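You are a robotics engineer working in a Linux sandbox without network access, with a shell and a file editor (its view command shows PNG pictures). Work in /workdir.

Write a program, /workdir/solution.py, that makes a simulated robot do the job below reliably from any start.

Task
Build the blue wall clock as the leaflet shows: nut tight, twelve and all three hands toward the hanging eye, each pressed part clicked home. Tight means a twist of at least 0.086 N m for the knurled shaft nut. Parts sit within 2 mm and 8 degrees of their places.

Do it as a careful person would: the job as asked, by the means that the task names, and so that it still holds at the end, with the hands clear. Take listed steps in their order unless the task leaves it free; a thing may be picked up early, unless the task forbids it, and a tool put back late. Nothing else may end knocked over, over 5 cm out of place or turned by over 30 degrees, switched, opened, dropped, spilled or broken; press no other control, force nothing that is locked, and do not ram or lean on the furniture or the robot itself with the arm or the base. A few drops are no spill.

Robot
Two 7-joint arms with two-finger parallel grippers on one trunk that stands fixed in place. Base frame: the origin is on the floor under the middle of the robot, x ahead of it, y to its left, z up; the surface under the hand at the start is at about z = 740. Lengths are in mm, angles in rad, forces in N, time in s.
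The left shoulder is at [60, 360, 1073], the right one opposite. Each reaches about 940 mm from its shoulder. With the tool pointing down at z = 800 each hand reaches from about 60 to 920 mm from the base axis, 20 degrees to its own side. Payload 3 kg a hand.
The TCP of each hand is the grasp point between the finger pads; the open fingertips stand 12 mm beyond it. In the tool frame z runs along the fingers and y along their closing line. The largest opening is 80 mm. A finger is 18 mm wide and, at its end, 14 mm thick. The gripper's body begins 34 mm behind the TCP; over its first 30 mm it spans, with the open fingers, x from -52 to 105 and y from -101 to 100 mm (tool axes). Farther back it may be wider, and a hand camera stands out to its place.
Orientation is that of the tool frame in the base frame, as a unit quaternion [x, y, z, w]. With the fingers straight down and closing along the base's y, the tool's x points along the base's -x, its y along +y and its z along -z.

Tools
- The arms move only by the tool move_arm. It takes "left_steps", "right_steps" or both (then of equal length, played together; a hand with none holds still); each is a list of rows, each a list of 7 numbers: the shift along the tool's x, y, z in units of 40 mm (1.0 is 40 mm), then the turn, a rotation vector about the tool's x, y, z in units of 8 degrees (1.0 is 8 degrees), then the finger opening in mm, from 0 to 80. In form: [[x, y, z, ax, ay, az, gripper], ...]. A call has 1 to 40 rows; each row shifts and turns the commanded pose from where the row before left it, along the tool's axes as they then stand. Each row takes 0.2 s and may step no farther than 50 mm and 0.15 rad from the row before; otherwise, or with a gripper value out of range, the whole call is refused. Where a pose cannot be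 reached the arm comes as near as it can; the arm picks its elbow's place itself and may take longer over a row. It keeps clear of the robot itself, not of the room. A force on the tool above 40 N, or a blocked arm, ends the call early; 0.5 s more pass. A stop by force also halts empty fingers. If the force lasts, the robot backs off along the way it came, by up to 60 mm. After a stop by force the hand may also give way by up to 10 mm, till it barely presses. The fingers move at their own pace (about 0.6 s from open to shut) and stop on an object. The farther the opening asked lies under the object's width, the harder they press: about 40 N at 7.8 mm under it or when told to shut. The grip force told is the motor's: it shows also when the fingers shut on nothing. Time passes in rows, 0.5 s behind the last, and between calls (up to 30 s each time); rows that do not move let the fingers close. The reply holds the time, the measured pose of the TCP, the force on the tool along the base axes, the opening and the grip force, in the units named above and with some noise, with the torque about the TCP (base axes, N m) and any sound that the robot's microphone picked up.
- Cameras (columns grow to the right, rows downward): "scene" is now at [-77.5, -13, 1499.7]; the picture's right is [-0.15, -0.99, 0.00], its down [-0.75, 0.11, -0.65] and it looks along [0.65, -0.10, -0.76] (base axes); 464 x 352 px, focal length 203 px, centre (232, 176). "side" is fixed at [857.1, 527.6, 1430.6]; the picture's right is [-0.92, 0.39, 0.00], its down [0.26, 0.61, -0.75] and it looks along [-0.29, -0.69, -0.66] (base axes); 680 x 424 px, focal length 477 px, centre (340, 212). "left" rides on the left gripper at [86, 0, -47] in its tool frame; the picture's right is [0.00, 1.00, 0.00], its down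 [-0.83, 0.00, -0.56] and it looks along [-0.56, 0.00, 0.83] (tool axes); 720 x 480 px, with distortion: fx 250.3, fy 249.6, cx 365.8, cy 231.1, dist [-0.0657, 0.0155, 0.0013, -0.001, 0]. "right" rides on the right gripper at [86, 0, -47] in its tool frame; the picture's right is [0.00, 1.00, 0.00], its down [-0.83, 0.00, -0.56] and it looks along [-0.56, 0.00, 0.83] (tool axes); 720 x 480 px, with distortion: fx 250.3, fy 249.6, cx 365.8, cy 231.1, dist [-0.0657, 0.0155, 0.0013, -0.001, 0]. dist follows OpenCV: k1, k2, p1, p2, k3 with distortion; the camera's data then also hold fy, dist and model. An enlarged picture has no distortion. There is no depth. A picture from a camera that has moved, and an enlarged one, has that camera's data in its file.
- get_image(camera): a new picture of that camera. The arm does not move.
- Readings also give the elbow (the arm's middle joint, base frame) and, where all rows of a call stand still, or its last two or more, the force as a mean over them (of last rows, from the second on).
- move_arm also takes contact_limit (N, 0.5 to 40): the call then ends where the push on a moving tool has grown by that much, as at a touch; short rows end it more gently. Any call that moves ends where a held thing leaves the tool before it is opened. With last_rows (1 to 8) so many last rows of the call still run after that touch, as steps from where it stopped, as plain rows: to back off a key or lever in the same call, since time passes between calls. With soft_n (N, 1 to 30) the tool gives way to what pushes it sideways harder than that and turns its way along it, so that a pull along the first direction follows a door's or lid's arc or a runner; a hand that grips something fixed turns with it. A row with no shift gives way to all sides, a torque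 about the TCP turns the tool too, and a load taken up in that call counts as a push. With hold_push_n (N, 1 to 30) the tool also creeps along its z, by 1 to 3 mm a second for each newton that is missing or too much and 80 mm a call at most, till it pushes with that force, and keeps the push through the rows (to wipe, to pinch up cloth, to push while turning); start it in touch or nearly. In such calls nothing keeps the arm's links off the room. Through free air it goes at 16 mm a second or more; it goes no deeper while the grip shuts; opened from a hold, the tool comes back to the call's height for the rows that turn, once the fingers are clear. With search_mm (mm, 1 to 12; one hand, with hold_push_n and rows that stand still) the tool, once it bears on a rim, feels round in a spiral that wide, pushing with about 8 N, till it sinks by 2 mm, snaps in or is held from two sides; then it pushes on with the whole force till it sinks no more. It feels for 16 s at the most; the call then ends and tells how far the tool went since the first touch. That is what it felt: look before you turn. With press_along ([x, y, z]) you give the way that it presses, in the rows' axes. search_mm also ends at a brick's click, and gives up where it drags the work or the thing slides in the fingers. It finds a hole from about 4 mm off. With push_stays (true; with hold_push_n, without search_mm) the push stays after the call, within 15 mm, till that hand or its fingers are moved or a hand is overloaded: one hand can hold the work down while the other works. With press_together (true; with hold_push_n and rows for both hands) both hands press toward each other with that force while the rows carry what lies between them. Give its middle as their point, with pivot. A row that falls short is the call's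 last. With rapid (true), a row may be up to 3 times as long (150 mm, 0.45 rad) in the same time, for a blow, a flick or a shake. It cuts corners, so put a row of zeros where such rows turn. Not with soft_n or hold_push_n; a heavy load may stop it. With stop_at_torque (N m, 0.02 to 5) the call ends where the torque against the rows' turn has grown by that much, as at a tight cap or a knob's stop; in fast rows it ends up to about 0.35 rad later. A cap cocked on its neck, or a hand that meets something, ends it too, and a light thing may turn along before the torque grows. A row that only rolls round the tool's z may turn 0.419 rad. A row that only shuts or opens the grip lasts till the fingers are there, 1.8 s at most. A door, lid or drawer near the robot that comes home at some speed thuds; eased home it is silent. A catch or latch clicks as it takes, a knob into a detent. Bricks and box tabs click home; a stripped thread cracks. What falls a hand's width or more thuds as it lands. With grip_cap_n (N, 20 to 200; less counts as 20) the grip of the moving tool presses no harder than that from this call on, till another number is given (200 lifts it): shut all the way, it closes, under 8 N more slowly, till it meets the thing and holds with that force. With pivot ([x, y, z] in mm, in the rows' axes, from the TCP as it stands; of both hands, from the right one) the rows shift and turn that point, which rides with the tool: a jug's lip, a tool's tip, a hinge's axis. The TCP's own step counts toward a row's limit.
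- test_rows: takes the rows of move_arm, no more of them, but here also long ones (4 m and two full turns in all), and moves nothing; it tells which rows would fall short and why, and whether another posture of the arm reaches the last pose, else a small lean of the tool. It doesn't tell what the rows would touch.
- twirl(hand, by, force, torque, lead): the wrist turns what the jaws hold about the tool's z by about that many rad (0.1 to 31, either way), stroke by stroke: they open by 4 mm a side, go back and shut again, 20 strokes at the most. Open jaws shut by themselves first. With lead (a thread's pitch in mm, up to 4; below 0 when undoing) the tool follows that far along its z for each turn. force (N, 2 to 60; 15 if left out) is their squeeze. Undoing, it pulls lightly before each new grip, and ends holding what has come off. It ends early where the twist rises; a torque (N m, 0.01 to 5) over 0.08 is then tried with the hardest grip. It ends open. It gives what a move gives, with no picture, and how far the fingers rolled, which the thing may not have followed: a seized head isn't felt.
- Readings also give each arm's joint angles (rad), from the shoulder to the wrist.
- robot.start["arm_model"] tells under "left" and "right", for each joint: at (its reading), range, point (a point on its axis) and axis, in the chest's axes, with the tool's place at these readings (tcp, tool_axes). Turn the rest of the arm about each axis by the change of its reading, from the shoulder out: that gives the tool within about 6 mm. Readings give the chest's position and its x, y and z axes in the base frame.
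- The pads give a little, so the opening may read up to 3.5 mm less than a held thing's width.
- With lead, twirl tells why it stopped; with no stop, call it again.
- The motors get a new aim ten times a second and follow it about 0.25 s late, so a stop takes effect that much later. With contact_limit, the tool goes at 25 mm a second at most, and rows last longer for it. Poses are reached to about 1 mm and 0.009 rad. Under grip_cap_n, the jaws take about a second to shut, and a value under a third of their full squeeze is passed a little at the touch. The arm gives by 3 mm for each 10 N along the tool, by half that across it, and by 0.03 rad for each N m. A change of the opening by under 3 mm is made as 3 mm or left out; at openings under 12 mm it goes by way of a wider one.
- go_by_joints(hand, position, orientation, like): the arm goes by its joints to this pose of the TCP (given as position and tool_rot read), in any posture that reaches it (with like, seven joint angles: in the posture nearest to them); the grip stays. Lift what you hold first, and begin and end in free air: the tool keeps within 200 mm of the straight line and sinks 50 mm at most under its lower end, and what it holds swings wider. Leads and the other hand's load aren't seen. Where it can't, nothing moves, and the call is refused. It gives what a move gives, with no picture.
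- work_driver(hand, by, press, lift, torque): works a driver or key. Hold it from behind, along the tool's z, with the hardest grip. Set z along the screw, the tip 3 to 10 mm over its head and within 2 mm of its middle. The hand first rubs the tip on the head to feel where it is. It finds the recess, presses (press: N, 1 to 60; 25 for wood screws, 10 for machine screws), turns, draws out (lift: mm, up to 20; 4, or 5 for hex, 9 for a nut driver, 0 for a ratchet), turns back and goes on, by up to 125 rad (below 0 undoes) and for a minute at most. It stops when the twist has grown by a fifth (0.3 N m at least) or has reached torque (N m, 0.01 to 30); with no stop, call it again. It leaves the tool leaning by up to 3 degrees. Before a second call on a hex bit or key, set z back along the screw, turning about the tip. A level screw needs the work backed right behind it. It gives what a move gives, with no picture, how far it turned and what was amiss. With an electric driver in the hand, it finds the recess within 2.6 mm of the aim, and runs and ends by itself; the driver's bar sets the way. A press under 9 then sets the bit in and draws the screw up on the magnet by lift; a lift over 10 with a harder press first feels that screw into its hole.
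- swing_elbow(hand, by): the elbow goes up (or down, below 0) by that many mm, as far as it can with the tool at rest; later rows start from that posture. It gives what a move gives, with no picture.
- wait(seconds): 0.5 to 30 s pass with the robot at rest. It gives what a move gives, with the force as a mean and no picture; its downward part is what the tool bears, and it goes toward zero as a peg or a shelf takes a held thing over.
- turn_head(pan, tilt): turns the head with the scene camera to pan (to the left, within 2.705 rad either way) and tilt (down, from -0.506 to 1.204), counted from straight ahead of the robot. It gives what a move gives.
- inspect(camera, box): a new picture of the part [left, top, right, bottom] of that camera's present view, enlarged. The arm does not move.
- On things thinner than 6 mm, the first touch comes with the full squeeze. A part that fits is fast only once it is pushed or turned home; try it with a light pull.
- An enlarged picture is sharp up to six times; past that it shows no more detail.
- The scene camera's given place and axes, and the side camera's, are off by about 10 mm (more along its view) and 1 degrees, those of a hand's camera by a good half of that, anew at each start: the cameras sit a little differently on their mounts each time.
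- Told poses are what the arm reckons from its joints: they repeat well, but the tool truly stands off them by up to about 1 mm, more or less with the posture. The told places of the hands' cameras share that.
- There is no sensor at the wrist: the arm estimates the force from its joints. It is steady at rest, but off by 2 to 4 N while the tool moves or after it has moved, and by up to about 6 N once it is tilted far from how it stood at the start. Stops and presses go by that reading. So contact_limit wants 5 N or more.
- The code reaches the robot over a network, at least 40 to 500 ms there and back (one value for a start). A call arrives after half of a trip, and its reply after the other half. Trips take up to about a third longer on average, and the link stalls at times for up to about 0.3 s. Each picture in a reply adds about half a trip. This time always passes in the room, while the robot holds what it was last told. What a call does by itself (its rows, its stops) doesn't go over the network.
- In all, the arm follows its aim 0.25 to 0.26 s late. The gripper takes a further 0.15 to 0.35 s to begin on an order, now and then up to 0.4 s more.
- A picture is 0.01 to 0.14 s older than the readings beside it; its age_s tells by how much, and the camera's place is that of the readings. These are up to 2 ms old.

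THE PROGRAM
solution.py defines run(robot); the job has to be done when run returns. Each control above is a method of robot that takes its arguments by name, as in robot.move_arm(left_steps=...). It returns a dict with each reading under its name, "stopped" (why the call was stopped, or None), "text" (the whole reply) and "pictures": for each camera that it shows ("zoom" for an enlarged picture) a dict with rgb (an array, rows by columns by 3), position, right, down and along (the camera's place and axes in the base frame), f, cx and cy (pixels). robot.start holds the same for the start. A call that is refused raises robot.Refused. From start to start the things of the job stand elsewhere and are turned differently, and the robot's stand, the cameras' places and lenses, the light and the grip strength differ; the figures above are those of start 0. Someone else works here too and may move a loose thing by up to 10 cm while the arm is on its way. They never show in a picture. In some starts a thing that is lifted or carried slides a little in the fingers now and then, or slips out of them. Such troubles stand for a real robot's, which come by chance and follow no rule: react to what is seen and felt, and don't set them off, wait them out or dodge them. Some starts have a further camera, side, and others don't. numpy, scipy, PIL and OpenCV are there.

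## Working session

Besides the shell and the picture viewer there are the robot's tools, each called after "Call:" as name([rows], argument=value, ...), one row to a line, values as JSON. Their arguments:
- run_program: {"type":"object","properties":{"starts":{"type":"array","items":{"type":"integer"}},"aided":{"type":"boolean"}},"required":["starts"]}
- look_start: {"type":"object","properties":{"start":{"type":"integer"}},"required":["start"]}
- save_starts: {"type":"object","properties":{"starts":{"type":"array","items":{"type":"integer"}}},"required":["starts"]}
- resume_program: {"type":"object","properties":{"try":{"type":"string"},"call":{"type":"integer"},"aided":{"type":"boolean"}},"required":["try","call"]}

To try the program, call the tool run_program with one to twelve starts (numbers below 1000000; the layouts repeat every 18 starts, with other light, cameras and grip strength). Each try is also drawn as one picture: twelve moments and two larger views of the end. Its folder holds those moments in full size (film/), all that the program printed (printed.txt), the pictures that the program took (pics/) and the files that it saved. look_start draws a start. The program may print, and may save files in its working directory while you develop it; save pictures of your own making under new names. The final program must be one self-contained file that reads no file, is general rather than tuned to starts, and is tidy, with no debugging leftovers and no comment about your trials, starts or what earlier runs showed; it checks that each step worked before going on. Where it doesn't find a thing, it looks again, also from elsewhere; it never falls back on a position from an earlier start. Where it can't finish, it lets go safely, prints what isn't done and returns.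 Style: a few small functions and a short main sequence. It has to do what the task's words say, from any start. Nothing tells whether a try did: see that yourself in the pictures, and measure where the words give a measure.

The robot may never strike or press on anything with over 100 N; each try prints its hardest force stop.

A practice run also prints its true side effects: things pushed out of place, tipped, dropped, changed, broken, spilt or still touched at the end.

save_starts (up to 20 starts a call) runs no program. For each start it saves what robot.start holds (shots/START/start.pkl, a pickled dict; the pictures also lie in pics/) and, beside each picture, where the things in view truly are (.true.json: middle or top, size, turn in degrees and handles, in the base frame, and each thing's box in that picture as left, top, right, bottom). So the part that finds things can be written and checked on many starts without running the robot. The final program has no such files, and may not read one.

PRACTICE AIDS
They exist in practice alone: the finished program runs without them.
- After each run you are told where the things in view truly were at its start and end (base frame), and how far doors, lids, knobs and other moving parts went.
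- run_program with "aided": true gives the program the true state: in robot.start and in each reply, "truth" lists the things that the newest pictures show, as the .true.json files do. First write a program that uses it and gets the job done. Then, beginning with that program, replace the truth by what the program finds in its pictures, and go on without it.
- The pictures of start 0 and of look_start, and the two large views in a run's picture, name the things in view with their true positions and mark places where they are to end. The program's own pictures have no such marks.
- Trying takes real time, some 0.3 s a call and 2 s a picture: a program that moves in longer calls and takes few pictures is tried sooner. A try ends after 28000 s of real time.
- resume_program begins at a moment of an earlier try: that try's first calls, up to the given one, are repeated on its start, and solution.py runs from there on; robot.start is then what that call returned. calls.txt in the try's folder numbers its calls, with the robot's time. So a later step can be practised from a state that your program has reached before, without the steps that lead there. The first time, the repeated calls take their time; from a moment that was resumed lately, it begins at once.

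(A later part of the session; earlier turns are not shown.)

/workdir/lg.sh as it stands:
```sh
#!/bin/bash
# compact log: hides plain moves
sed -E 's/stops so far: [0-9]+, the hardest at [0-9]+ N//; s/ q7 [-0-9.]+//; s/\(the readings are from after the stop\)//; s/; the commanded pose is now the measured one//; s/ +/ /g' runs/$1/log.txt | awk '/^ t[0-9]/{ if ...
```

View /tmp/a.png

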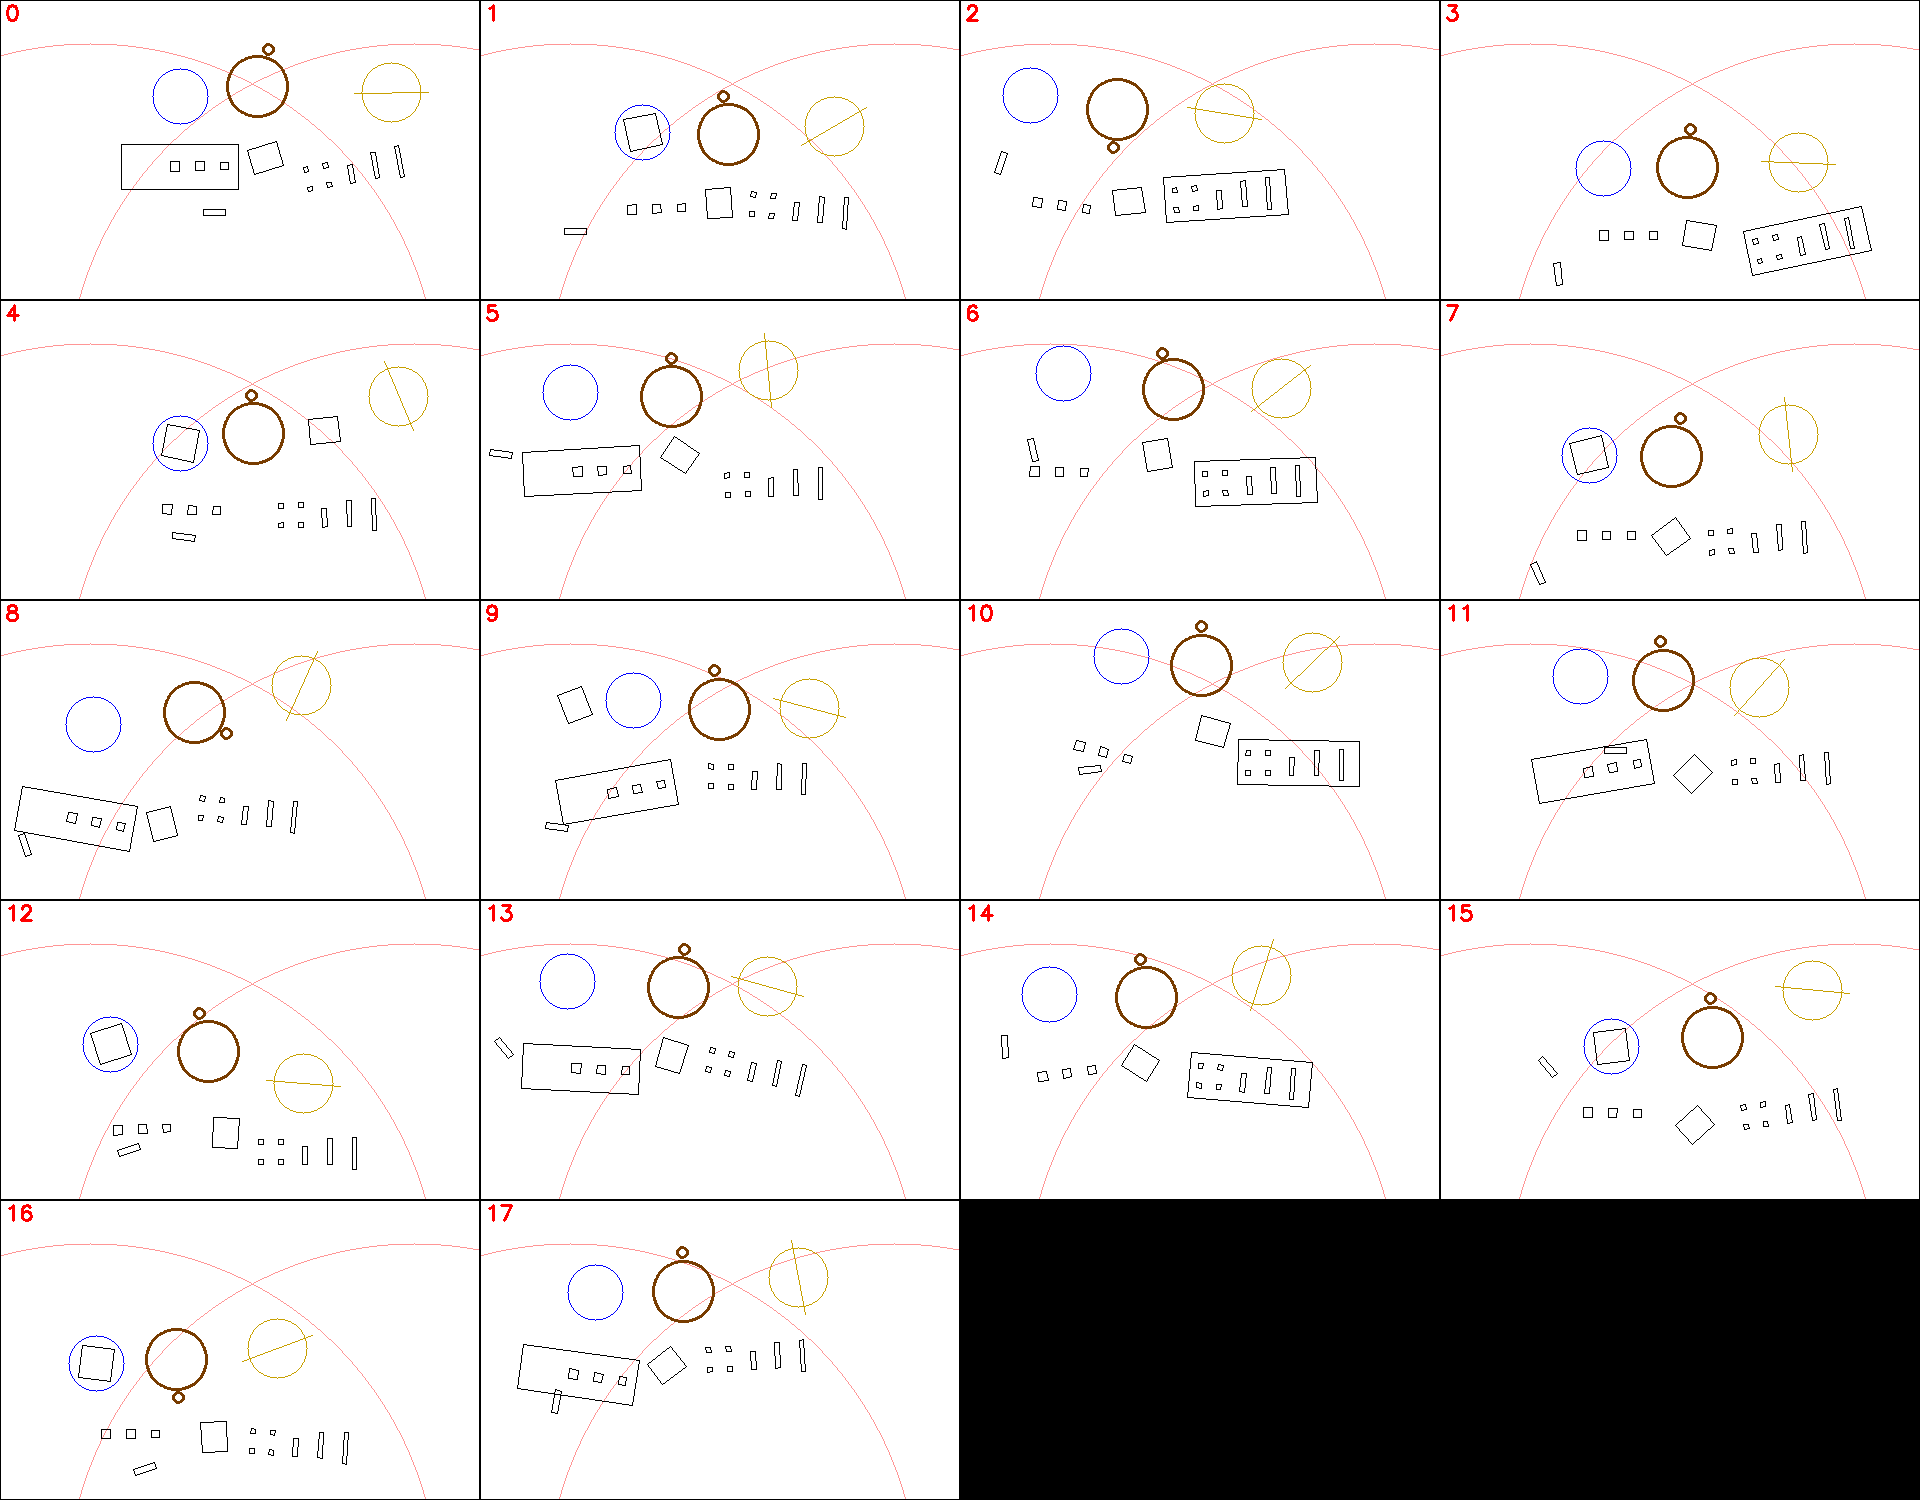

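```bash
cd /workdir && cat x2.py x3.py; ./lg.sh 010_start12 170 | grep -v '^\(movement\|battery\|rubber\|dial\)[124] ' | head -90; ./lg.sh 010_start7 170 | grep -v '^\(movement\|battery\|rubber\|dial\)[124] ' | head -60
```

```text
def run(robot):
    A = start(robot)
    case = true_pose(robot, 'wooden clock case', -13.5)
    mov = true_pose(robot, 'quartz clock movement', -5)
    variant = case[1, 3] > 70
    g = pick(A, movement_edges, mov, pose(z=17.5 + 12.5, yaw=90) @ FLIP, 24, 45, 'mov', at=(0, 0, 17))
    home = lambda: case @ pose(z=4.3)
    A.travel(bring(A, g, home(), 70) @ pose(x=-30)); case, v = see(A, case_edges, case, 85, 'case1')
    lower(A, g, home(), 11, pushes=(15, 22, 30)); leave(A)
    mov, v = see(A, movement_edges, home(), 45, 'mov5', at=(0, 0, 17))
    t = [t for t in robot.start['truth'] if t['name'] == 'clock battery'][0]
    bat = pose(*t['centre'], t['yaw'])
    opts = [pose(0, 0, 11, y) @ FLIP for y in (90, -90)] if variant else [pose(s * 14.5, 0, 9, y) @ FLIP for y, s in ((0, 1), (180, -1))]
    bay = lambda: mov @ pose(0, -18.8, 9.5)
    G = min(opts, key=lambda G: max(abs(A.twist(bat @ G) + 30), abs(A.twist(bay() @ G) + 30)))
    g = pick(A, battery_edges, bat, G, 60 if variant else 24, 35, 'bat', slack=(2, 2, 1.5, 0, 0, 2))
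    g = inv(A.tool) @ level(A.tool @ g)
    A.travel(bring(A, g, bay(), 60) @ pose(x=-30)); mov, v = see(A, movement_edges, mov, 45, 'mov6', at=(0, 0, 17))
    lower(A, g, bay(), 18, to=3); see(A, battery_edges, A.tool @ g, 35, 'bat5')
    leave(A, 3, 45); b, v = see(A, battery_edges, raised(bay(), 3), 40, 'bat6', within=(2, 2, 5)); say('bat in mov', ps(inv(mov) @ b))
    A.opening = 0
    G = pose(0, -20, 0, 90) @ FLIP
    A.travel(raised(mov @ G, 70), 800); A.move(raised(mov @ G, 42)); A.move(raised(mov @ G, 27), step=1, contact_limit=6)
    for n in (10, 15, 22, 30):
        A.stay(1, hold_push_n=n); say('tip', ps(inv(mov) @ A.tool)); A.aim = A.tool.copy()
        if 'heard' in A.reply['text']: break
    A.move(raised(A.aim, 45)); mov, v = see(A, movement_edges, mov, 45, 'mov7', at=(0, 0, 17))
    b, v = see(A, battery_edges, bay(), 40, 'bat7', within=(2, 2, 5)); say('bat in mov', ps(inv(mov) @ b))
    # rubber
    ROUND = (2, 2, 1.5, 0, 0, 0)
    w = level(true_pose(robot, 'rubber shaft washer'))
    g = pick(A, rubber_edges, w, pose(z=10, yaw=90) @ FLIP, 30, 18, 'rub', slack=ROUND, cap=20)
    seat = lambda: mov @ pose(z=17.5)
    A.travel(bring(A, g, seat(), 60) @ pose(x=-30)); mov, v = see(A, movement_edges, mov, 45, 'mov8', at=(0, 0, 17))
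    lower(A, g, seat(), 22, to=1); see(A, rubber_edges, A.tool @ g, 20, 'rub5', slack=ROUND); leave(A)
    w, v = see(A, rubber_edges, seat(), 25, 'rub6', slack=ROUND); say('rubber in mov', ps(inv(mov) @ w))
    # dial
    dial = true_pose(robot, 'blue dial pan', dz=8)
    g = pick(A, dial_edges, dial, pose(yaw=-90 if variant else 0) @ pose(0, -62.9, 20.25 + 1, 0) @ FLIP, 14, 75, 'dial', over=30)
    seat = lambda: mov @ pose(z=21.5)
    A.travel(bring(A, g, seat(), 75), 880)
    mov, v = see(A, movement_edges, mov, 70, 'mov9', at=(0, 0, 17), slack=(.01, .01, .01, 0, 0, 0), within=(0, 0, 0))
    A.move(bring(A, g, seat(), 25)); see(A, dial_edges, A.tool @ g, 75, 'dial5', slack=(2, 2, 1, 2, 2, 2))
    lower(A, g, seat(), 20, pushes=(10,)); see(A, dial_edges, A.tool @ g, 75, 'dial6', slack=(2, 2, 1, 2, 2, 2)); leave(A)
    A.travel(raised(mov @ pose(yaw=90) @ FLIP, 120) @ pose(x=-20)); dial, v = see(A, dial_edges, seat(), 75, 'dial7', slack=(2, 2, 2, 2, 2, 2))
    say('dial in mov', ps(inv(mov) @ dial))
    keep(A, case=case, mov=mov, dial=dial, truth=robot.start['truth'])
def run(robot):
    A, S = resume(robot, '010_start12', 12)
    dial = level(S['dial']); A.aim = tool_down(A.tool[:3, 3], yaw_of(A.tool))
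    w = level(true_pose(robot, 'brass shaft washer'))
    g = pick(A, brass_edges, w, pose(z=10, yaw=90) @ FLIP, 30, 18, 'brass', slack=ROUND, cap=20)
    dial = dial_from(A, dial, 'dialA', z=70, x=-30)
    feel(A, g, dial, 17, 5); see(A, brass_edges, A.tool @ g, 20, 'brass5', slack=ROUND); leave(A)
    w, v = see(A, brass_edges, dial, 25, 'brass6', slack=ROUND); say('brass in dial', ps(inv(dial) @ w))
    w = level(true_pose(robot, 'knurled shaft nut'))
    g = pick(A, nut_edges, w, pose(z=13, yaw=90) @ FLIP, 28, 18, 'nut', slack=ROUND)
    dial = dial_from(A, dial, 'dialB', z=70, x=-30)
    feel(A, g, dial, 17, 8); see(A, nut_edges, A.tool @ g, 20, 'nut5', slack=ROUND)
    keep(A, dial=dial, truth=S['truth'], g=g)
    for k in range(3):
        A.read(robot.twirl(hand='left', by=6.3, lead=1.0, torque=0.12)); off(A, g, dial, 'twirl'); say(A.reply['left_moment'])
        n, v = see(A, nut_edges, A.tool @ g, 20, 'nut6', slack=ROUND); say('nut in dial', ps(inv(dial) @ n))
        see(A, dial_edges, dial, 75, 'dialC', slack=(2, 2, 2, 0, 0, 5), turns=(0, -5, -10, -15))
cal 0.87 [-2.24 -1.06 -2.33 | -0.1 0.5 -0.4]
==== pick mov
mov1 [407.04 57.99 739.34 | -91.9 0.0 -0.0] 1.0 in hand [-49.05 0.27 -100.68 | -90.1 -0.1 0.3]
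mov2 [406.99 58.49 739.60 | -91.9 -0.0 -0.0] 0.71 in hand [0.64 0.12 -54.40 | -90.0 -0.1 0.3]
mov3 [408.59 58.30 739.60 | -92.0 0.0 -0.0] 0.77 in hand [2.05 -0.07 -30.09 | -90.2 -0.1 0.3]
mov4 [408.21 58.69 785.41 | -91.9 0.2 -0.9] 0.82 in hand [1.66 -0.01 -30.08 | -90.1 0.1 -0.6]
case1 [593.45 96.38 739.58 | -76.4 -0.0 -0.0] 0.7 in hand [-28.89 0.08 -104.40 | -90.2 0.2 0.2]
 offset above [-0.09 -0.47 10.53 | 0.0 -0.1 -0.7] w6.7/0 g43 F [-0.7 -0.8 1. ] 
 t34.6 l [592.50 96.40 775.70 | 13.8 0.1 -0.1] w6.7/0 g43 F [-0.6 -0.3 1.2] stopped in row 13 (left hand): the force on the tool changed by as much as was asked; the comm
 offset touch [-0.18 0.68 1.73 | 0.0 0.0 -0.7]
 offset 15 [0.10 1.04 1.44 | 0.2 0.0 -0.5] w6.7/0 g43 F [-3.7 2.2 15.4] 
 offset 22 [0.28 1.11 1.44 | 0.2 -0.1 -0.5] w6.7/0 g43 F [-5.9 3.1 20.3] 
 t40.0 l [592.70 96.10 774.20 | 13.9 -0.2 -0.1] w6.7/0 g42 F [-9. 4.5 29. ] heard: snap
 offset 30 [0.18 0.98 0.24 | 0.2 -0.0 -0.4]
mov5 [593.11 96.91 743.68 | -76.2 -0.0 -0.0] 0.87 in hand [1.67 0.69 -56.23 | -90.2 0.2 -0.1]
==== pick bat
bat1 [374.61 274.09 755.97 | 109.2 -0.0 0.0] 0.86 in hand [-49.50 -0.88 -69.08 | 90.5 -0.1 -0.2]
bat2 [374.69 274.11 755.73 | 109.2 0.0 -0.0] 0.76 in hand [0.87 -0.78 -24.27 | 90.0 -0.0 -0.2]
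 t50.6 l [373.80 274.10 761.20 | 19.1 0.1 0.0] w60.0/60 g0 F [-1.3 -0.3 0.8] | stopped in row 2 (left hand): the force on the tool passed its limit at 40 N 
bat3 [376.56 274.11 755.73 | 109.4 0.0 -0.0] 0.67 in hand [1.42 -0.46 -10.96 | 90.2 -0.0 -0.2]
bat4 [377.76 272.66 801.75 | 109.4 0.1 -0.1] 0.79 in hand [1.26 -1.84 -10.95 | 90.2 0.1 -0.3]
mov6 [593.10 96.92 744.46 | -76.3 0.0 -0.0] 0.89 in hand [-47.04 -2.18 -79.85 | 89.9 0.3 -0.0]
 offset above [0.19 0.36 17.49 | -0.2 -0.1 -0.4] w49.0/0 g43 F [-0.8 0. 1.8] 
 t74.1 l [576.60 91.20 775.40 | -166.7 -0.1 0.1] w49.0/0 g43 F [-0.2 0.4 2.5] | stopped in row 11 (left hand): the force on the tool changed by as much as was asked; the 
 offset touch [-0.17 0.14 10.49 | -0.2 -0.1 -0.4]
bat5 [574.66 92.62 764.48 | -76.6 -0.1 -0.4] 0.59 in hand [1.54 -1.87 -10.91 | 90.0 0.1 -0.2]
bat6 [573.03 91.63 761.53 | -77.5 -0.0 -0.0] 0.24 in hand [3.27 -1.90 -58.77 | 89.1 0.2 0.1]
bat in mov [0.39 -20.75 17.07 | -1.2 -0.0 -0.0]
 t88.3 l [574.30 91.90 779.80 | 13.7 0.0 -0.1] w0.0/0 g34 F [-1.1 -0.7 2.4] | stopped in row 12 (left hand): the force on the tool changed by as much as was asked; the co
tip [0.91 -18.75 33.64 | 90.0 -0.3 -0.3] w0.0/0 g33 F [-0.3 -0.7 7.4] 
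 t91.9 l [575.20 91.60 774.30 | 13.7 -0.4 -0.3] w0.0/0 g34 F [-0.3 0.7 12.8] heard: snap | 
tip [0.94 -18.65 29.84 | 90.0 -0.4 -0.3]
mov7 [593.22 97.04 744.48 | -76.1 -0.0 -0.0] 0.88 in hand [20.37 0.63 -67.84 | -89.8 0.1 0.2]
bat7 [576.72 93.31 752.64 | -74.9 -0.0 -0.0] 0.73 in hand [3.43 0.88 -59.75 | -88.6 0.1 0.2]
bat in mov [-0.33 -16.91 8.15 | 1.2 -0.0 0.0]
==== pick rub
rub1 [418.20 298.42 759.20 | -88.0 -0.0 -0.0] 0.83 in hand [-48.41 0.05 -75.53 | -90.3 -0.2 0.6]
rub2 [418.26 298.50 759.02 | -88.0 -0.0 0.0] 0.93 in hand [1.92 -1.05 -30.95 | -90.3 -0.1 0.6]
rub3 [419.34 298.51 759.03 | -88.0 -0.0 0.0] 0.69 in hand [0.85 0.25 -9.86 | -90.3 -0.1 0.6]
rub4 [419.67 298.58 805.13 | -88.0 -1.7 0.8] 0.97 in hand [0.98 0.02 -9.86 | -90.3 -1.8 1.4]
mov8 [593.47 96.30 745.58 | -76.2 -0.0 -0.0] 0.95 in hand [-25.94 -3.33 -80.12 | -90.4 -2.1 1.8]
 offset above [-0.03 0.52 21.85 | -0.0 0.3 -0.3] w20.7/0 g17 F [-0.3 -0.4 -0.2] 
 t119.2 l [593.60 96.10 781.40 | 14.1 1.7 2.2] w20.7/0 g17 F [-0.6 0. 1.6] | stopped in row 16 (left hand): the force on the tool changed by as much as was asked; the com
 offset touch [-0.18 0.76 8.45 | -0.0 0.3 -0.3]
rub5 [592.79 96.26 772.57 | -76.2 0.3 -0.3] 0.65 in hand [-0.46 0.02 -8.86 | -90.4 -1.8 1.5]
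rub6 [597.28 97.48 763.05 | -76.2 -0.0 -0.0] 0.36 in hand [5.77 -1.93 -57.77 | -90.4 -2.1 1.8]
rubber in mov [-0.24 3.97 17.47 | 0.0 0.0 0.0]
==== pick dial
dial3 [609.66 314.67 754.22 | -72.4 0.0 0.0] 0.91 in hand [-0.68 62.43 -21.18 | 89.9 0.1 0.1]
mov9 [593.47 96.30 745.58 | -76.2 -0.0 -0.0] 0.27 in hand [-1.60 61.65 -118.18 | 89.8 0.2 0.2]
dial5 [592.08 95.90 791.58 | -76.1 0.3 -0.1] 0.95 in hand [-0.08 62.81 -22.04 | 89.9 0.5 0.0]
 offset above [-0.26 -0.31 19.89 | 0.0 0.5 0.0] w1.1/0 g43 F [-0.7 -0.4 0.7] 
 offset touch [-0.15 -0.85 -0.79 | 0.0 0.4 0.0] w1.1/0 g43 F [-1.5 0.4 2. ] 
 offset 10 [-0.37 -0.69 -1.36 | 0.0 0.3 -0.0] w1.1/0 g43 F [-4.3 1.6 8.9] 
dial6 [592.26 95.59 765.95 | -76.1 -0.8 -0.0] 0.97 in hand [-0.11 63.04 -21.06 | 89.9 -0.4 0.1]
dial7 [592.19 95.52 765.44 | -76.0 -0.1 -0.0] 1.0 in hand [-21.03 -0.15 -94.47 | -89.9 -0.4 0.0]
dial in mov [0.45 -1.43 19.86 | 0.2 -0.1 -0.0]
cal 0.93 [-1.28 -4.45 6.37 | 0.2 0.2 0.3]
==== pick mov
mov1 [401.07 49.90 739.43 | -143.5 0.0 -0.0] 1.0 in hand [-49.90 0.44 -100.56 | -89.5 0.1 0.1]
mov2 [401.06 50.12 740.09 | -143.5 -0.0 -0.0] 0.85 in hand [-0.82 0.96 -54.21 | -90.0 0.1 0.1]
mov3 [401.66 49.97 740.07 | -143.5 -0.0 -0.0] 0.72 in hand [0.40 0.12 -29.83 | -90.1 0.1 0.1]
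mov4 [401.30 50.99 786.05 | -143.7 -0.3 -1.7] 0.78 in hand [-0.26 0.09 -29.85 | -90.3 -0.1 -1.5]
case1 [583.45 45.29 740.08 | -103.9 0.0 0.0] 0.7 in hand [-32.02 0.43 -104.02 | -90.2 -0.1 -1.3]
 offset above [-0.12 0.20 10.57 | 0.2 0.0 -0.2] w6.8/0 g35 F [-0.9 -1.7 2. ] 
 t29.2 l [583.00 45.50 779.70 | -13.4 -1.4 0.2] w6.8/0 g35 F [-1.4 -2.2 1.8] stopped in row 9 (left hand): the force on the tool changed by as much as was asked; the comm
 offset touch [-0.27 -0.04 5.47 | 0.1 0.0 -0.2]
 offset 15 [-0.22 1.74 1.57 | 0.2 -0.0 0.1] w6.8/0 g35 F [-2. -1.3 14.5] 
 offset 22 [-0.10 1.92 1.48 | 0.2 -0.1 0.2] w6.8/0 g35 F [-4.5 0.4 21.2] 
 offset 30 [-0.05 1.88 1.27 | 0.2 -0.0 0.1] w6.8/0 g36 F [-6.9 2.1 27.4] 
mov5 [585.40 44.80 746.39 | -103.9 0.0 0.0] 0.9 in hand [-0.21 -0.71 -56.12 | -90.7 -0.2 -1.3]
==== pick bat
bat1 [323.09 342.29 746.25 | 23.1 0.0 -0.0] 0.87 in hand [-64.64 -2.13 -68.28 | 0.2 -0.0 -0.1]
bat2 [323.68 342.49 746.84 | 23.1 0.0 -0.0] 0.79 in hand [-14.36 -1.07 -21.65 | 0.2 0.0 -0.2]
 t42.7 l [338.40 348.90 752.50 | 22.8 -0.0 0.1] w23.8/24 g0 F [2.4 0.3 0.3] | stopped in row 2 (left hand): the force on the tool passed its limit at 41 N 
bat3 [324.17 342.69 746.87 | 22.2 0.0 -0.0] 0.77 in hand [-13.36 0.05 -9.62 | -0.6 0.0 -0.1]
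bat4 [324.01 342.97 792.71 | 22.6 -0.3 -0.1] 0.83 in hand [-13.28 0.12 -9.60 | -0.3 -0.3 -0.3]
mov6 [584.54 44.77 746.19 | -103.9 0.0 0.0] 0.89 in hand [-42.76 18.36 -79.43 | -0.3 -0.0 -0.0]
 offset above [-0.20 0.01 18.01 | -0.0 -0.0 -0.1] w12.9/0 g35 F [-1.1 -0.7 2.4] 
 t63.7 l [562.70 36.10 775.70 | -103.6 0.0 0.0] w12.9/0 g35 F [-0.3 -1.7 1.9] | stopped in row 12 (left hand): the force on the tool changed by as much as was asked; the 
 offset touch [0.38 -0.26 10.41 | -0.0 -0.0 -0.1]
bat5 [565.99 49.28 766.39 | -103.7 -0.0 -0.1] 0.53 in hand [-13.57 0.11 -9.34 | -0.2 -0.1 -0.1]
bat6 [566.34 49.10 761.10 | -104.2 0.0 0.0] 0.77 in hand [-12.58 0.48 -59.71 | -0.7 -0.1 -0.0]
bat in mov [0.17 -18.71 14.91 | -0.3 0.0 0.0]
 t73.5 l [566.20 49.40 779.60 | -13.9 -0.1 0.0] w0.0/0 g27 F [ 1.7 -0.5 2. ] | stopped in row 12 (left hand): the force on the tool changed by as much as was asked; the c
tip [-0.12 -18.82 32.01 | 90.0 -0.3 0.0] w0.0/0 g27 F [ 1.4 -0.1 8.8] 
 t76.6 l [566.70 49.30 775.30 | -14.0 -0.5 -0.1] w0.0/0 g28 F [-0.4 0.1 13.8] heard: snap | 
tip [-0.11 -18.41 29.11 | 89.9 -0.5 -0.1]
mov7 [584.94 44.69 746.51 | -103.9 0.0 0.0] 0.95 in hand [19.80 0.21 -66.76 | -90.0 0.2 0.1]
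bat7 [568.38 50.80 755.40 | -104.0 -0.0 0.0] 0.78 in hand [2.26 2.15 -57.89 | -90.1 0.2 0.1]
bat in mov [-1.95 -17.55 8.89 | -0.1 -0.0 0.0]
==== pick rub
rub1 [407.51 245.00 759.00 | -90.0 -0.0 -0.0] 0.9 in hand [-47.50 -0.30 -75.01 | -90.3 -0.0 0.6]
rub2 [407.43 245.03 759.41 | -90.0 -0.0 -0.0] 0.93 in hand [1.91 -0.70 -29.37 | -90.2 -0.0 0.6]
rub3 [407.84 244.53 759.41 | -90.0 -0.0 -0.0] 0.74 in hand [0.75 0.12 -10.08 | -90.2 -0.0 0.6]
rub4 [408.16 244.82 805.81 | -90.1 -0.8 0.5] 0.97 in hand [0.87 0.00 -10.08 | -90.3 -0.9 1.2]
mov8 [585.10 44.67 746.12 | -103.9 -0.0 0.0] 0.93 in hand [-27.53 -0.13 -81.38 | -90.5 -0.2 0.6]
 offset above [0.59 -0.61 22.59 | 0.0 -0.7 0.7] w20.7/0 g20 F [-2. 0.5 1.2] 
 offset touch [0.39 -0.14 1.99 | 0.0 -0.9 0.7] w20.7/0 g20 F [-0.4 0.2 3.5] 
rub5 [585.10 44.30 765.47 | -103.9 -0.9 0.7] 0.6 in hand [1.13 0.01 -10.22 | -90.5 -1.0 1.3]
rub6 [584.44 45.17 763.76 | -103.9 -0.0 0.0] 0.71 in hand [1.32 0.97 -51.63 | -90.5 -0.1 0.6]
rubber in mov [-0.32 -0.76 17.64 | -0.0 -0.0 0.0]
==== pick dial
dial3 [584.62 228.35 753.89 | -76.2 -0.0 -0.0] 0.95 in hand [0.38 62.62 -20.82 | 0.2 -0.2 0.3]
mov9 [585.10 44.67 746.12 | -103.9 0.0 0.0] 0.13 in hand [0.34 63.80 -110.64 | 0.6 -0.2 0.7]
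dial5 [585.02 43.67 785.49 | -104.3 -0.0 -1.0] 0.97 in hand [0.37 62.53 -21.63 | 0.2 -0.2 -0.4]
 offset above [-0.43 -0.20 19.63 | -0.0 0.3 -1.2] w1.4/0 g35 F [-0.9 0. 1.6] 
 t125.9 l [525.10 60.30 796.40 | -104.5 0.1 -0.2] w1.4/0 g35 F [-2.5 0.3 3.2] | stopped in row 17 (left hand): the force on the tool changed by as much as was asked; the 
 offset touch [-0.26 -0.38 7.75 | -0.0 0.3 -0.7]
 offset 10 [0.25 -0.36 2.05 | -0.0 0.3 -0.7] w1.4/0 g35 F [-2.3 0. 2.7] 
dial6 [585.69 43.97 769.46 | -104.2 0.0 0.0] 0.97 in hand [0.31 62.80 -20.99 | 0.3 -0.2 0.2]
dial7 [585.53 44.64 767.18 | -103.8 -0.0 0.2] 1.0 in hand [-19.27 -0.46 -98.21 | -90.1 -0.1 0.5]
dial in mov [-0.07 0.43 21.07 | 0.1 -0.0 0.2]
```

```bash
cd /workdir && ls runs/013_start12 | head -30; ls runs/013_start12/pics | head; cat runs/013_start12/pics/*zoom*.json | head -c 900; echo; head -5 runs/013_start12/calls.txt | cut -c1-250; df -h /workdir | tail -1; du -sh runs; cat runs/013_start12/printed.txt | head -20
```

```text
calls.txt
film
film.png
log.txt
o000_dialD.jpg
o001_dialD.jpg
o002_short1.jpg
o003_short2.jpg
o004_short3.jpg
o005_short4.jpg
o006_dialEshort.jpg
o007_short5.jpg
o008_short6.jpg
o009_short7.jpg
o010_long1.jpg
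o011_long2.jpg
o012_long3.jpg
o013_long4.jpg
o014_dialElong.jpg
o015_long5.jpg
o016_long6.jpg
o017_long7.jpg
o018_sweep1.jpg
o019_sweep2.jpg
o020_sweep3.jpg
o021_sweep4.jpg
o022_dialEsweep.jpg
o023_sweep5.jpg
o024_sweep6.jpg
o025_sweep7.jpg
196_zoom.json
196_zoom.png
200_left.json
200_left.png
206_left.json
206_left.png
209_left.json
209_left.png
213_left.json
213_left.png
{"position": [672.2, 115.4, 829.3], "right": [0.2041, -0.979, -0.008], "down": [-0.8171, -0.1749, 0.5493], "along": [-0.5391, -0.1055, -0.8356], "f": 284.8, "cx": 353.1, "cy": 178.5, "age_s": 0.091}{"position": [528.3, 81.2, 923.9], "right": [-0.2611, 0.9653, 0.0011], "down": [0.7982, 0.2152, 0.5626], "along": [0.5429, 0.1478, -0.8267], "f": 505.8, "cx": 358.4, "cy": 351.3, "age_s": 0.089}{"position": [528.3, 81.2, 923.8], "right": [-0.2613, 0.9653, 0.0011], "down": [0.7981, 0.2155, 0.5626], "along": [0.5429, 0.1479, -0.8267], "f": 500.7, "cx": 350.6, "cy": 356.7, "age_s": 0.091}{"position": [323.0, -118.7, 868.4], "right": [-0.0047, 1.0, -0.0009], "down": [0.8263, 0.0044, 0.5632], "along": [0.5632, 0.002, -0.8263], "f": 642.7, "cx": 346.1, "cy": 408.0, "age_s": 0.104}{"position": [262.8, -117.6, 837.1], "right": [0.0034, 1.0, -0.0006], "down": [0.8265, -0.0025, 0.5631], "along": [0.5631
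1 3.1 s move_arm
2 4.9 s move_arm
3 6.3 s move_arm
4 6.6 s inspect
5 8.4 s move_arm
/dev/vda        252G  2.3G   79G   3% /
803M	runs
```

```bash
cd /workdir && ./lg.sh 013_start12 200 | tail -75
```

```text
 offset felt [-0.03 -0.74 0.63 | 0.1 -0.0 0.3]
short5 [589.29 99.80 773.04 | -90.3 -0.0 0.3] 0.6 in hand [1.57 0.07 -12.87 | -90.2 0.3 0.2]
 offset 8 [-0.03 -0.74 0.63 | 0.1 -0.0 0.3] w10.4/0 g44 F [-3.1 0.9 7.3] 
 offset 15 [-0.03 -0.64 0.53 | 0.1 -0.0 0.3] w10.4/0 g43 F [-5.7 2.2 14. ] 
 offset 25 [0.19 -0.51 -0.07 | 0.1 -0.1 0.4] w10.4/0 g43 F [-7.8 3.7 21.9] 
 offset 35 [0.28 -0.21 -0.47 | 0.1 -0.1 0.4] w10.4/0 g43 F [-9.4 5.3 31.2] 
 t456.5 l [589.60 99.80 784.80 | -0.1 -0.3 -0.2] w10.4/0 g43 F [-3.6 1.3 6.5] | stopped in row 4 (left hand): the force on the tool passed its limit at 44 N 
 offset 40 [-0.07 1.19 -0.47 | 0.1 -0.0 0.4]
short6 [590.36 99.77 773.36 | -90.2 -0.0 0.4] 0.68 in hand [0.69 0.03 -11.45 | -90.2 0.3 0.1]
short7 [588.36 99.81 774.56 | -90.0 -0.0 0.0] 0.71 in hand [-1.24 0.89 -35.23 | -90.0 0.3 -0.3]
hand in seat [-0.00 -0.00 1.26 | 1.0 0.0 -0.0]
TRUTH [('blue dial pa', [590.0, 100.0, 772.0], -91.0, 0, [758.0, 786.0]), ('short clock ', [605.0, 100.0, 775.0], -90.0, 0, [773.0, 776.0]), ('long clock h', [371.0, -173.0, 760.0], -90.0, 0, [759.0, 
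==== pick long
long1 [346.99 -172.60 759.54 | -90.3 0.0 -0.0] 0.97 in hand [-60.51 0.58 -62.46 | -90.5 0.1 0.2]
long2 [346.94 -172.48 759.77 | -90.1 0.0 -0.0] 0.89 in hand [0.13 -0.02 -30.23 | -89.9 0.1 0.2]
long3 [346.75 -172.70 759.77 | -89.7 0.0 0.0] 0.84 in hand [-0.21 0.02 -12.73 | -89.5 0.1 0.2]
long4 [346.28 -173.27 807.67 | -89.7 0.1 -0.0] 0.75 in hand [-0.17 0.05 -12.73 | -89.5 0.2 0.2]
dialElong [590.13 99.84 765.92 | -91.0 -0.0 0.0] 0.97 in hand [-38.36 -0.40 -80.89 | -90.0 0.2 0.0]
 offset above [-0.21 0.50 8.25 | -0.1 0.1 0.2] w8.9/0 g43 F [-0.5 0.8 1.7] 
 t488.0 l [589.80 100.00 789.90 | -1.5 -0.5 -0.2] w8.9/0 g44 F [-0.4 -0.4 2. ] the left tool went since the first touch: [-0.8, 0.3, -2.2] | heard: snap | | stopped in row 5 (left hand): it sank and b
 offset felt [-0.16 -0.39 0.35 | -0.1 0.0 0.7]
long5 [591.50 99.94 776.11 | -91.3 0.0 0.7] 0.65 in hand [1.63 0.04 -13.80 | -89.9 0.3 0.4]
 offset 8 [-0.16 -0.39 0.35 | -0.1 0.0 0.7] w8.9/0 g43 F [-2.9 0.9 7.8] 
 offset 15 [-0.17 -0.29 0.35 | -0.1 0.0 0.7] w8.9/0 g43 F [-5.5 2.3 14.4] 
 offset 25 [0.02 0.31 -0.45 | -0.1 0.0 0.7] w8.9/0 g43 F [-8.2 3.8 21.5] 
 offset 35 [0.15 0.64 -1.25 | -0.1 -0.1 0.8] w8.9/0 g43 F [-10.1 5. 30.5] 
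 t495.7 l [591.90 99.90 788.30 | -1.5 -0.6 -0.3] w8.9/0 g43 F [-3.3 1.5 5.5] | stopped in row 4 (left hand): the force on the tool passed its limit at 42 N 
 offset 40 [-0.07 1.73 -1.25 | -0.1 -0.1 0.8]
long6 [593.85 99.77 775.56 | -91.2 -0.1 0.8] 0.7 in hand [1.82 0.00 -12.75 | -89.8 0.3 0.2]
long7 [590.13 99.84 777.22 | -90.7 -0.0 0.0] 0.66 in hand [-1.64 -0.17 -35.47 | -89.3 0.4 -0.6]
hand in seat [-0.00 0.00 0.40 | 0.3 -0.0 -0.0]
TRUTH [('blue dial pa', [592.0, 100.0, 772.0], -91.0, 0, [758.0, 786.0]), ('short clock ', [606.0, 100.0, 775.0], -90.0, 0, [773.0, 776.0]), ('long clock h', [615.0, 99.0, 778.0], -91.0, 0, [776.0, 77
==== pick sweep
sweep1 [346.25 -227.96 759.81 | -90.3 0.0 -0.0] 0.91 in hand [-61.70 1.20 -63.13 | -90.5 0.0 0.3]
sweep2 [346.18 -227.74 760.38 | -90.4 0.0 0.0] 0.8 in hand [-0.54 0.90 -29.72 | -90.2 0.1 0.4]
sweep3 [345.94 -227.69 760.38 | -90.4 0.0 0.0] 0.75 in hand [-0.08 0.03 -12.02 | -90.2 0.1 0.4]
sweep4 [346.44 -227.07 808.08 | -90.4 0.2 0.0] 0.9 in hand [-0.08 0.04 -12.02 | -90.2 0.3 0.4]
dialEsweep [591.91 99.90 765.81 | -91.0 -0.0 0.0] 0.94 in hand [-38.77 0.06 -81.15 | -90.1 -0.1 0.1]
 offset above [-0.60 0.50 5.17 | -0.2 0.5 0.4] w7.4/0 g42 F [-0.8 1.1 2.5] 
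 t526.1 l [592.60 100.20 793.30 | -0.9 0.0 0.2] w7.4/0 g43 F [-0.9 0.7 3.1] the left tool went since the first touch: [0.0, 0.1, -0.8] | heard: snap | | stopped in row 5 (left hand): it sank and bears
 offset felt [-0.40 0.60 1.17 | -0.2 0.5 0.4]
sweep5 [592.45 100.26 781.35 | -91.1 0.5 0.4] 0.82 in hand [-0.13 0.04 -11.95 | -90.2 0.4 0.5]
 offset 8 [-0.40 0.60 1.17 | -0.2 0.5 0.4] w7.4/0 g44 F [-2.3 1.7 7. ] 
 offset 15 [-0.30 0.73 1.07 | -0.2 0.5 0.5] w7.4/0 g43 F [-5.6 3.5 15.4] 
 offset 25 [-0.21 0.95 0.97 | -0.2 0.5 0.6] w7.4/0 g43 F [-8.2 4.9 22. ] 
 offset 35 [-0.20 2.18 -0.53 | -0.2 0.4 0.7] w7.4/0 g43 F [-8.4 6.2 29.1] 
 t534.0 l [594.80 100.00 791.60 | -0.9 -0.5 0.1] w7.4/0 g43 F [-3.1 1.4 5.9] heard: pop | | stopped in row 4 (left hand): the force on the tool passed its limit at 42 N 
 offset 40 [-0.22 2.90 -0.53 | -0.2 0.4 0.8]
sweep6 [596.41 100.07 779.93 | -91.3 0.4 0.8] 0.79 in hand [1.54 0.10 -11.68 | -90.5 0.4 0.5]
 t537.3 l [594.80 100.00 791.60 | -0.9 -0.5 0.1] w12.5/12 g0 F [-1.3 0.5 2.3] heard: snap | 
sweep7 [591.91 99.90 782.85 | -91.1 -0.0 0.0] 0.75 in hand [-3.18 -0.04 -34.23 | -90.3 -0.0 -0.3]
hand in seat [0.00 0.00 2.74 | -0.2 0.0 -0.0]
TRUTH [('blue dial pa', [595.0, 100.0, 772.0], -91.0, 0, [758.0, 786.0]), ('short clock ', [610.0, 100.0, 775.0], -91.0, 0, [773.0, 776.0]), ('long clock h', [618.0, 99.0, 778.0], -92.0, 0, [776.0, 77
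==== pick bezel
bezel1 [521.82 -114.92 740.34 | -94.0 -0.0 -0.0] 0.7 in hand [18.68 -0.27 -65.03 | -0.2 -0.1 0.1]
bezel2 [521.85 -114.66 740.95 | -93.9 0.0 -0.0] 0.79 in hand [77.62 -0.48 -31.41 | -0.1 -0.1 0.1]
bezel3 [521.95 -114.86 740.96 | -93.7 0.0 -0.0] 0.85 in hand [78.28 -0.10 -15.09 | 0.1 -0.1 0.1]
bezel4 [522.48 -114.44 789.12 | -93.5 -0.1 -0.1] 0.58 in hand [78.30 -0.04 -15.11 | 0.2 -0.1 -0.0]
bezel5 [522.24 -113.44 789.37 | -93.7 0.4 -0.3] 0.64 in hand [77.33 -0.31 -14.86 | 0.1 0.4 -0.2]
dialG [594.88 99.60 766.10 | -91.2 -0.0 0.0] 0.83 in hand [77.82 2.19 -93.29 | -0.0 -0.2 0.1]
 offset above [0.43 -0.31 19.84 | -0.1 0.3 -0.5] w7.4/0 g43 F [-1.3 0.1 -0.3] 
 t567.2 l [594.20 177.20 791.10 | -91.1 -0.6 -0.1] w7.4/0 g43 F [0.5 0.6 1.2] | stopped in row 23 (left hand): the force on the tool changed by as much as was asked; the commanded pose now lies on the
 offset touch [0.14 0.43 2.19 | -0.1 -0.1 -0.3]
bezel6 [593.01 100.17 777.31 | -91.1 -0.9 -0.8] 0.91 in hand [76.90 0.22 -14.53 | -0.0 -0.3 -0.6]
TRUTH [('blue dial pa', [594.0, 100.0, 772.0], -91.0, 0, [758.0, 786.0]), ('glazed clock', [593.0, 99.0, 783.0], -91.0, 0, [776.0, 791.0]), ('dial rest', [610.0, 314.0, 746.0], -72.0, 0, [740.0, 752.0
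bezel7 [593.21 99.50 777.38 | -91.0 -0.1 0.4] 0.72 in hand [0.99 -0.03 -39.82 | -89.9 -0.0 0.7]
 t577.9 l [592.20 99.50 802.20 | -1.3 0.2 -0.0] w59.7/60 g0 F [-0.1 0.8 3.4] | stopped in row 9 (left hand): the force on the tool changed by as much as was asked; the commanded pose now lies on the r
 offset tip [0.40 0.25 24.39 | 89.7 0.2 -0.0]
 offset 8 [0.59 0.47 24.29 | 89.7 0.1 -0.0] w59.9/60 g0 F [-0.7 1.1 6.6] 
 offset 15 [0.69 0.80 24.09 | 89.7 0.0 0.0] w59.9/60 g0 F [-1.8 2.8 14.6] 
 offset 25 [0.75 1.53 23.99 | 89.8 -0.1 0.1] w59.9/60 g0 F [-4.4 4.3 23.3] 
 t583.7 l [593.30 99.10 800.90 | -1.1 -0.1 0.1] w59.9/60 g0 F [-7.7 5.2 28.9] heard: snap | 
 offset 35 [0.75 1.43 23.09 | 89.8 -0.1 0.1]
bezel8 [594.29 98.96 775.14 | -91.2 -0.5 0.5] 0.9 in hand [3.13 -0.30 -120.45 | -90.0 -0.4 0.7]
TRUTH [('blue dial pa', [594.0, 99.0, 772.0], -91.0, 0, [758.0, 786.0]), ('short clock ', [609.0, 99.0, 775.0], -90.0, 0, [773.0, 776.0]), ('long clock h', [618.0, 99.0, 778.0], -91.0, 0, [776.0, 779.
```

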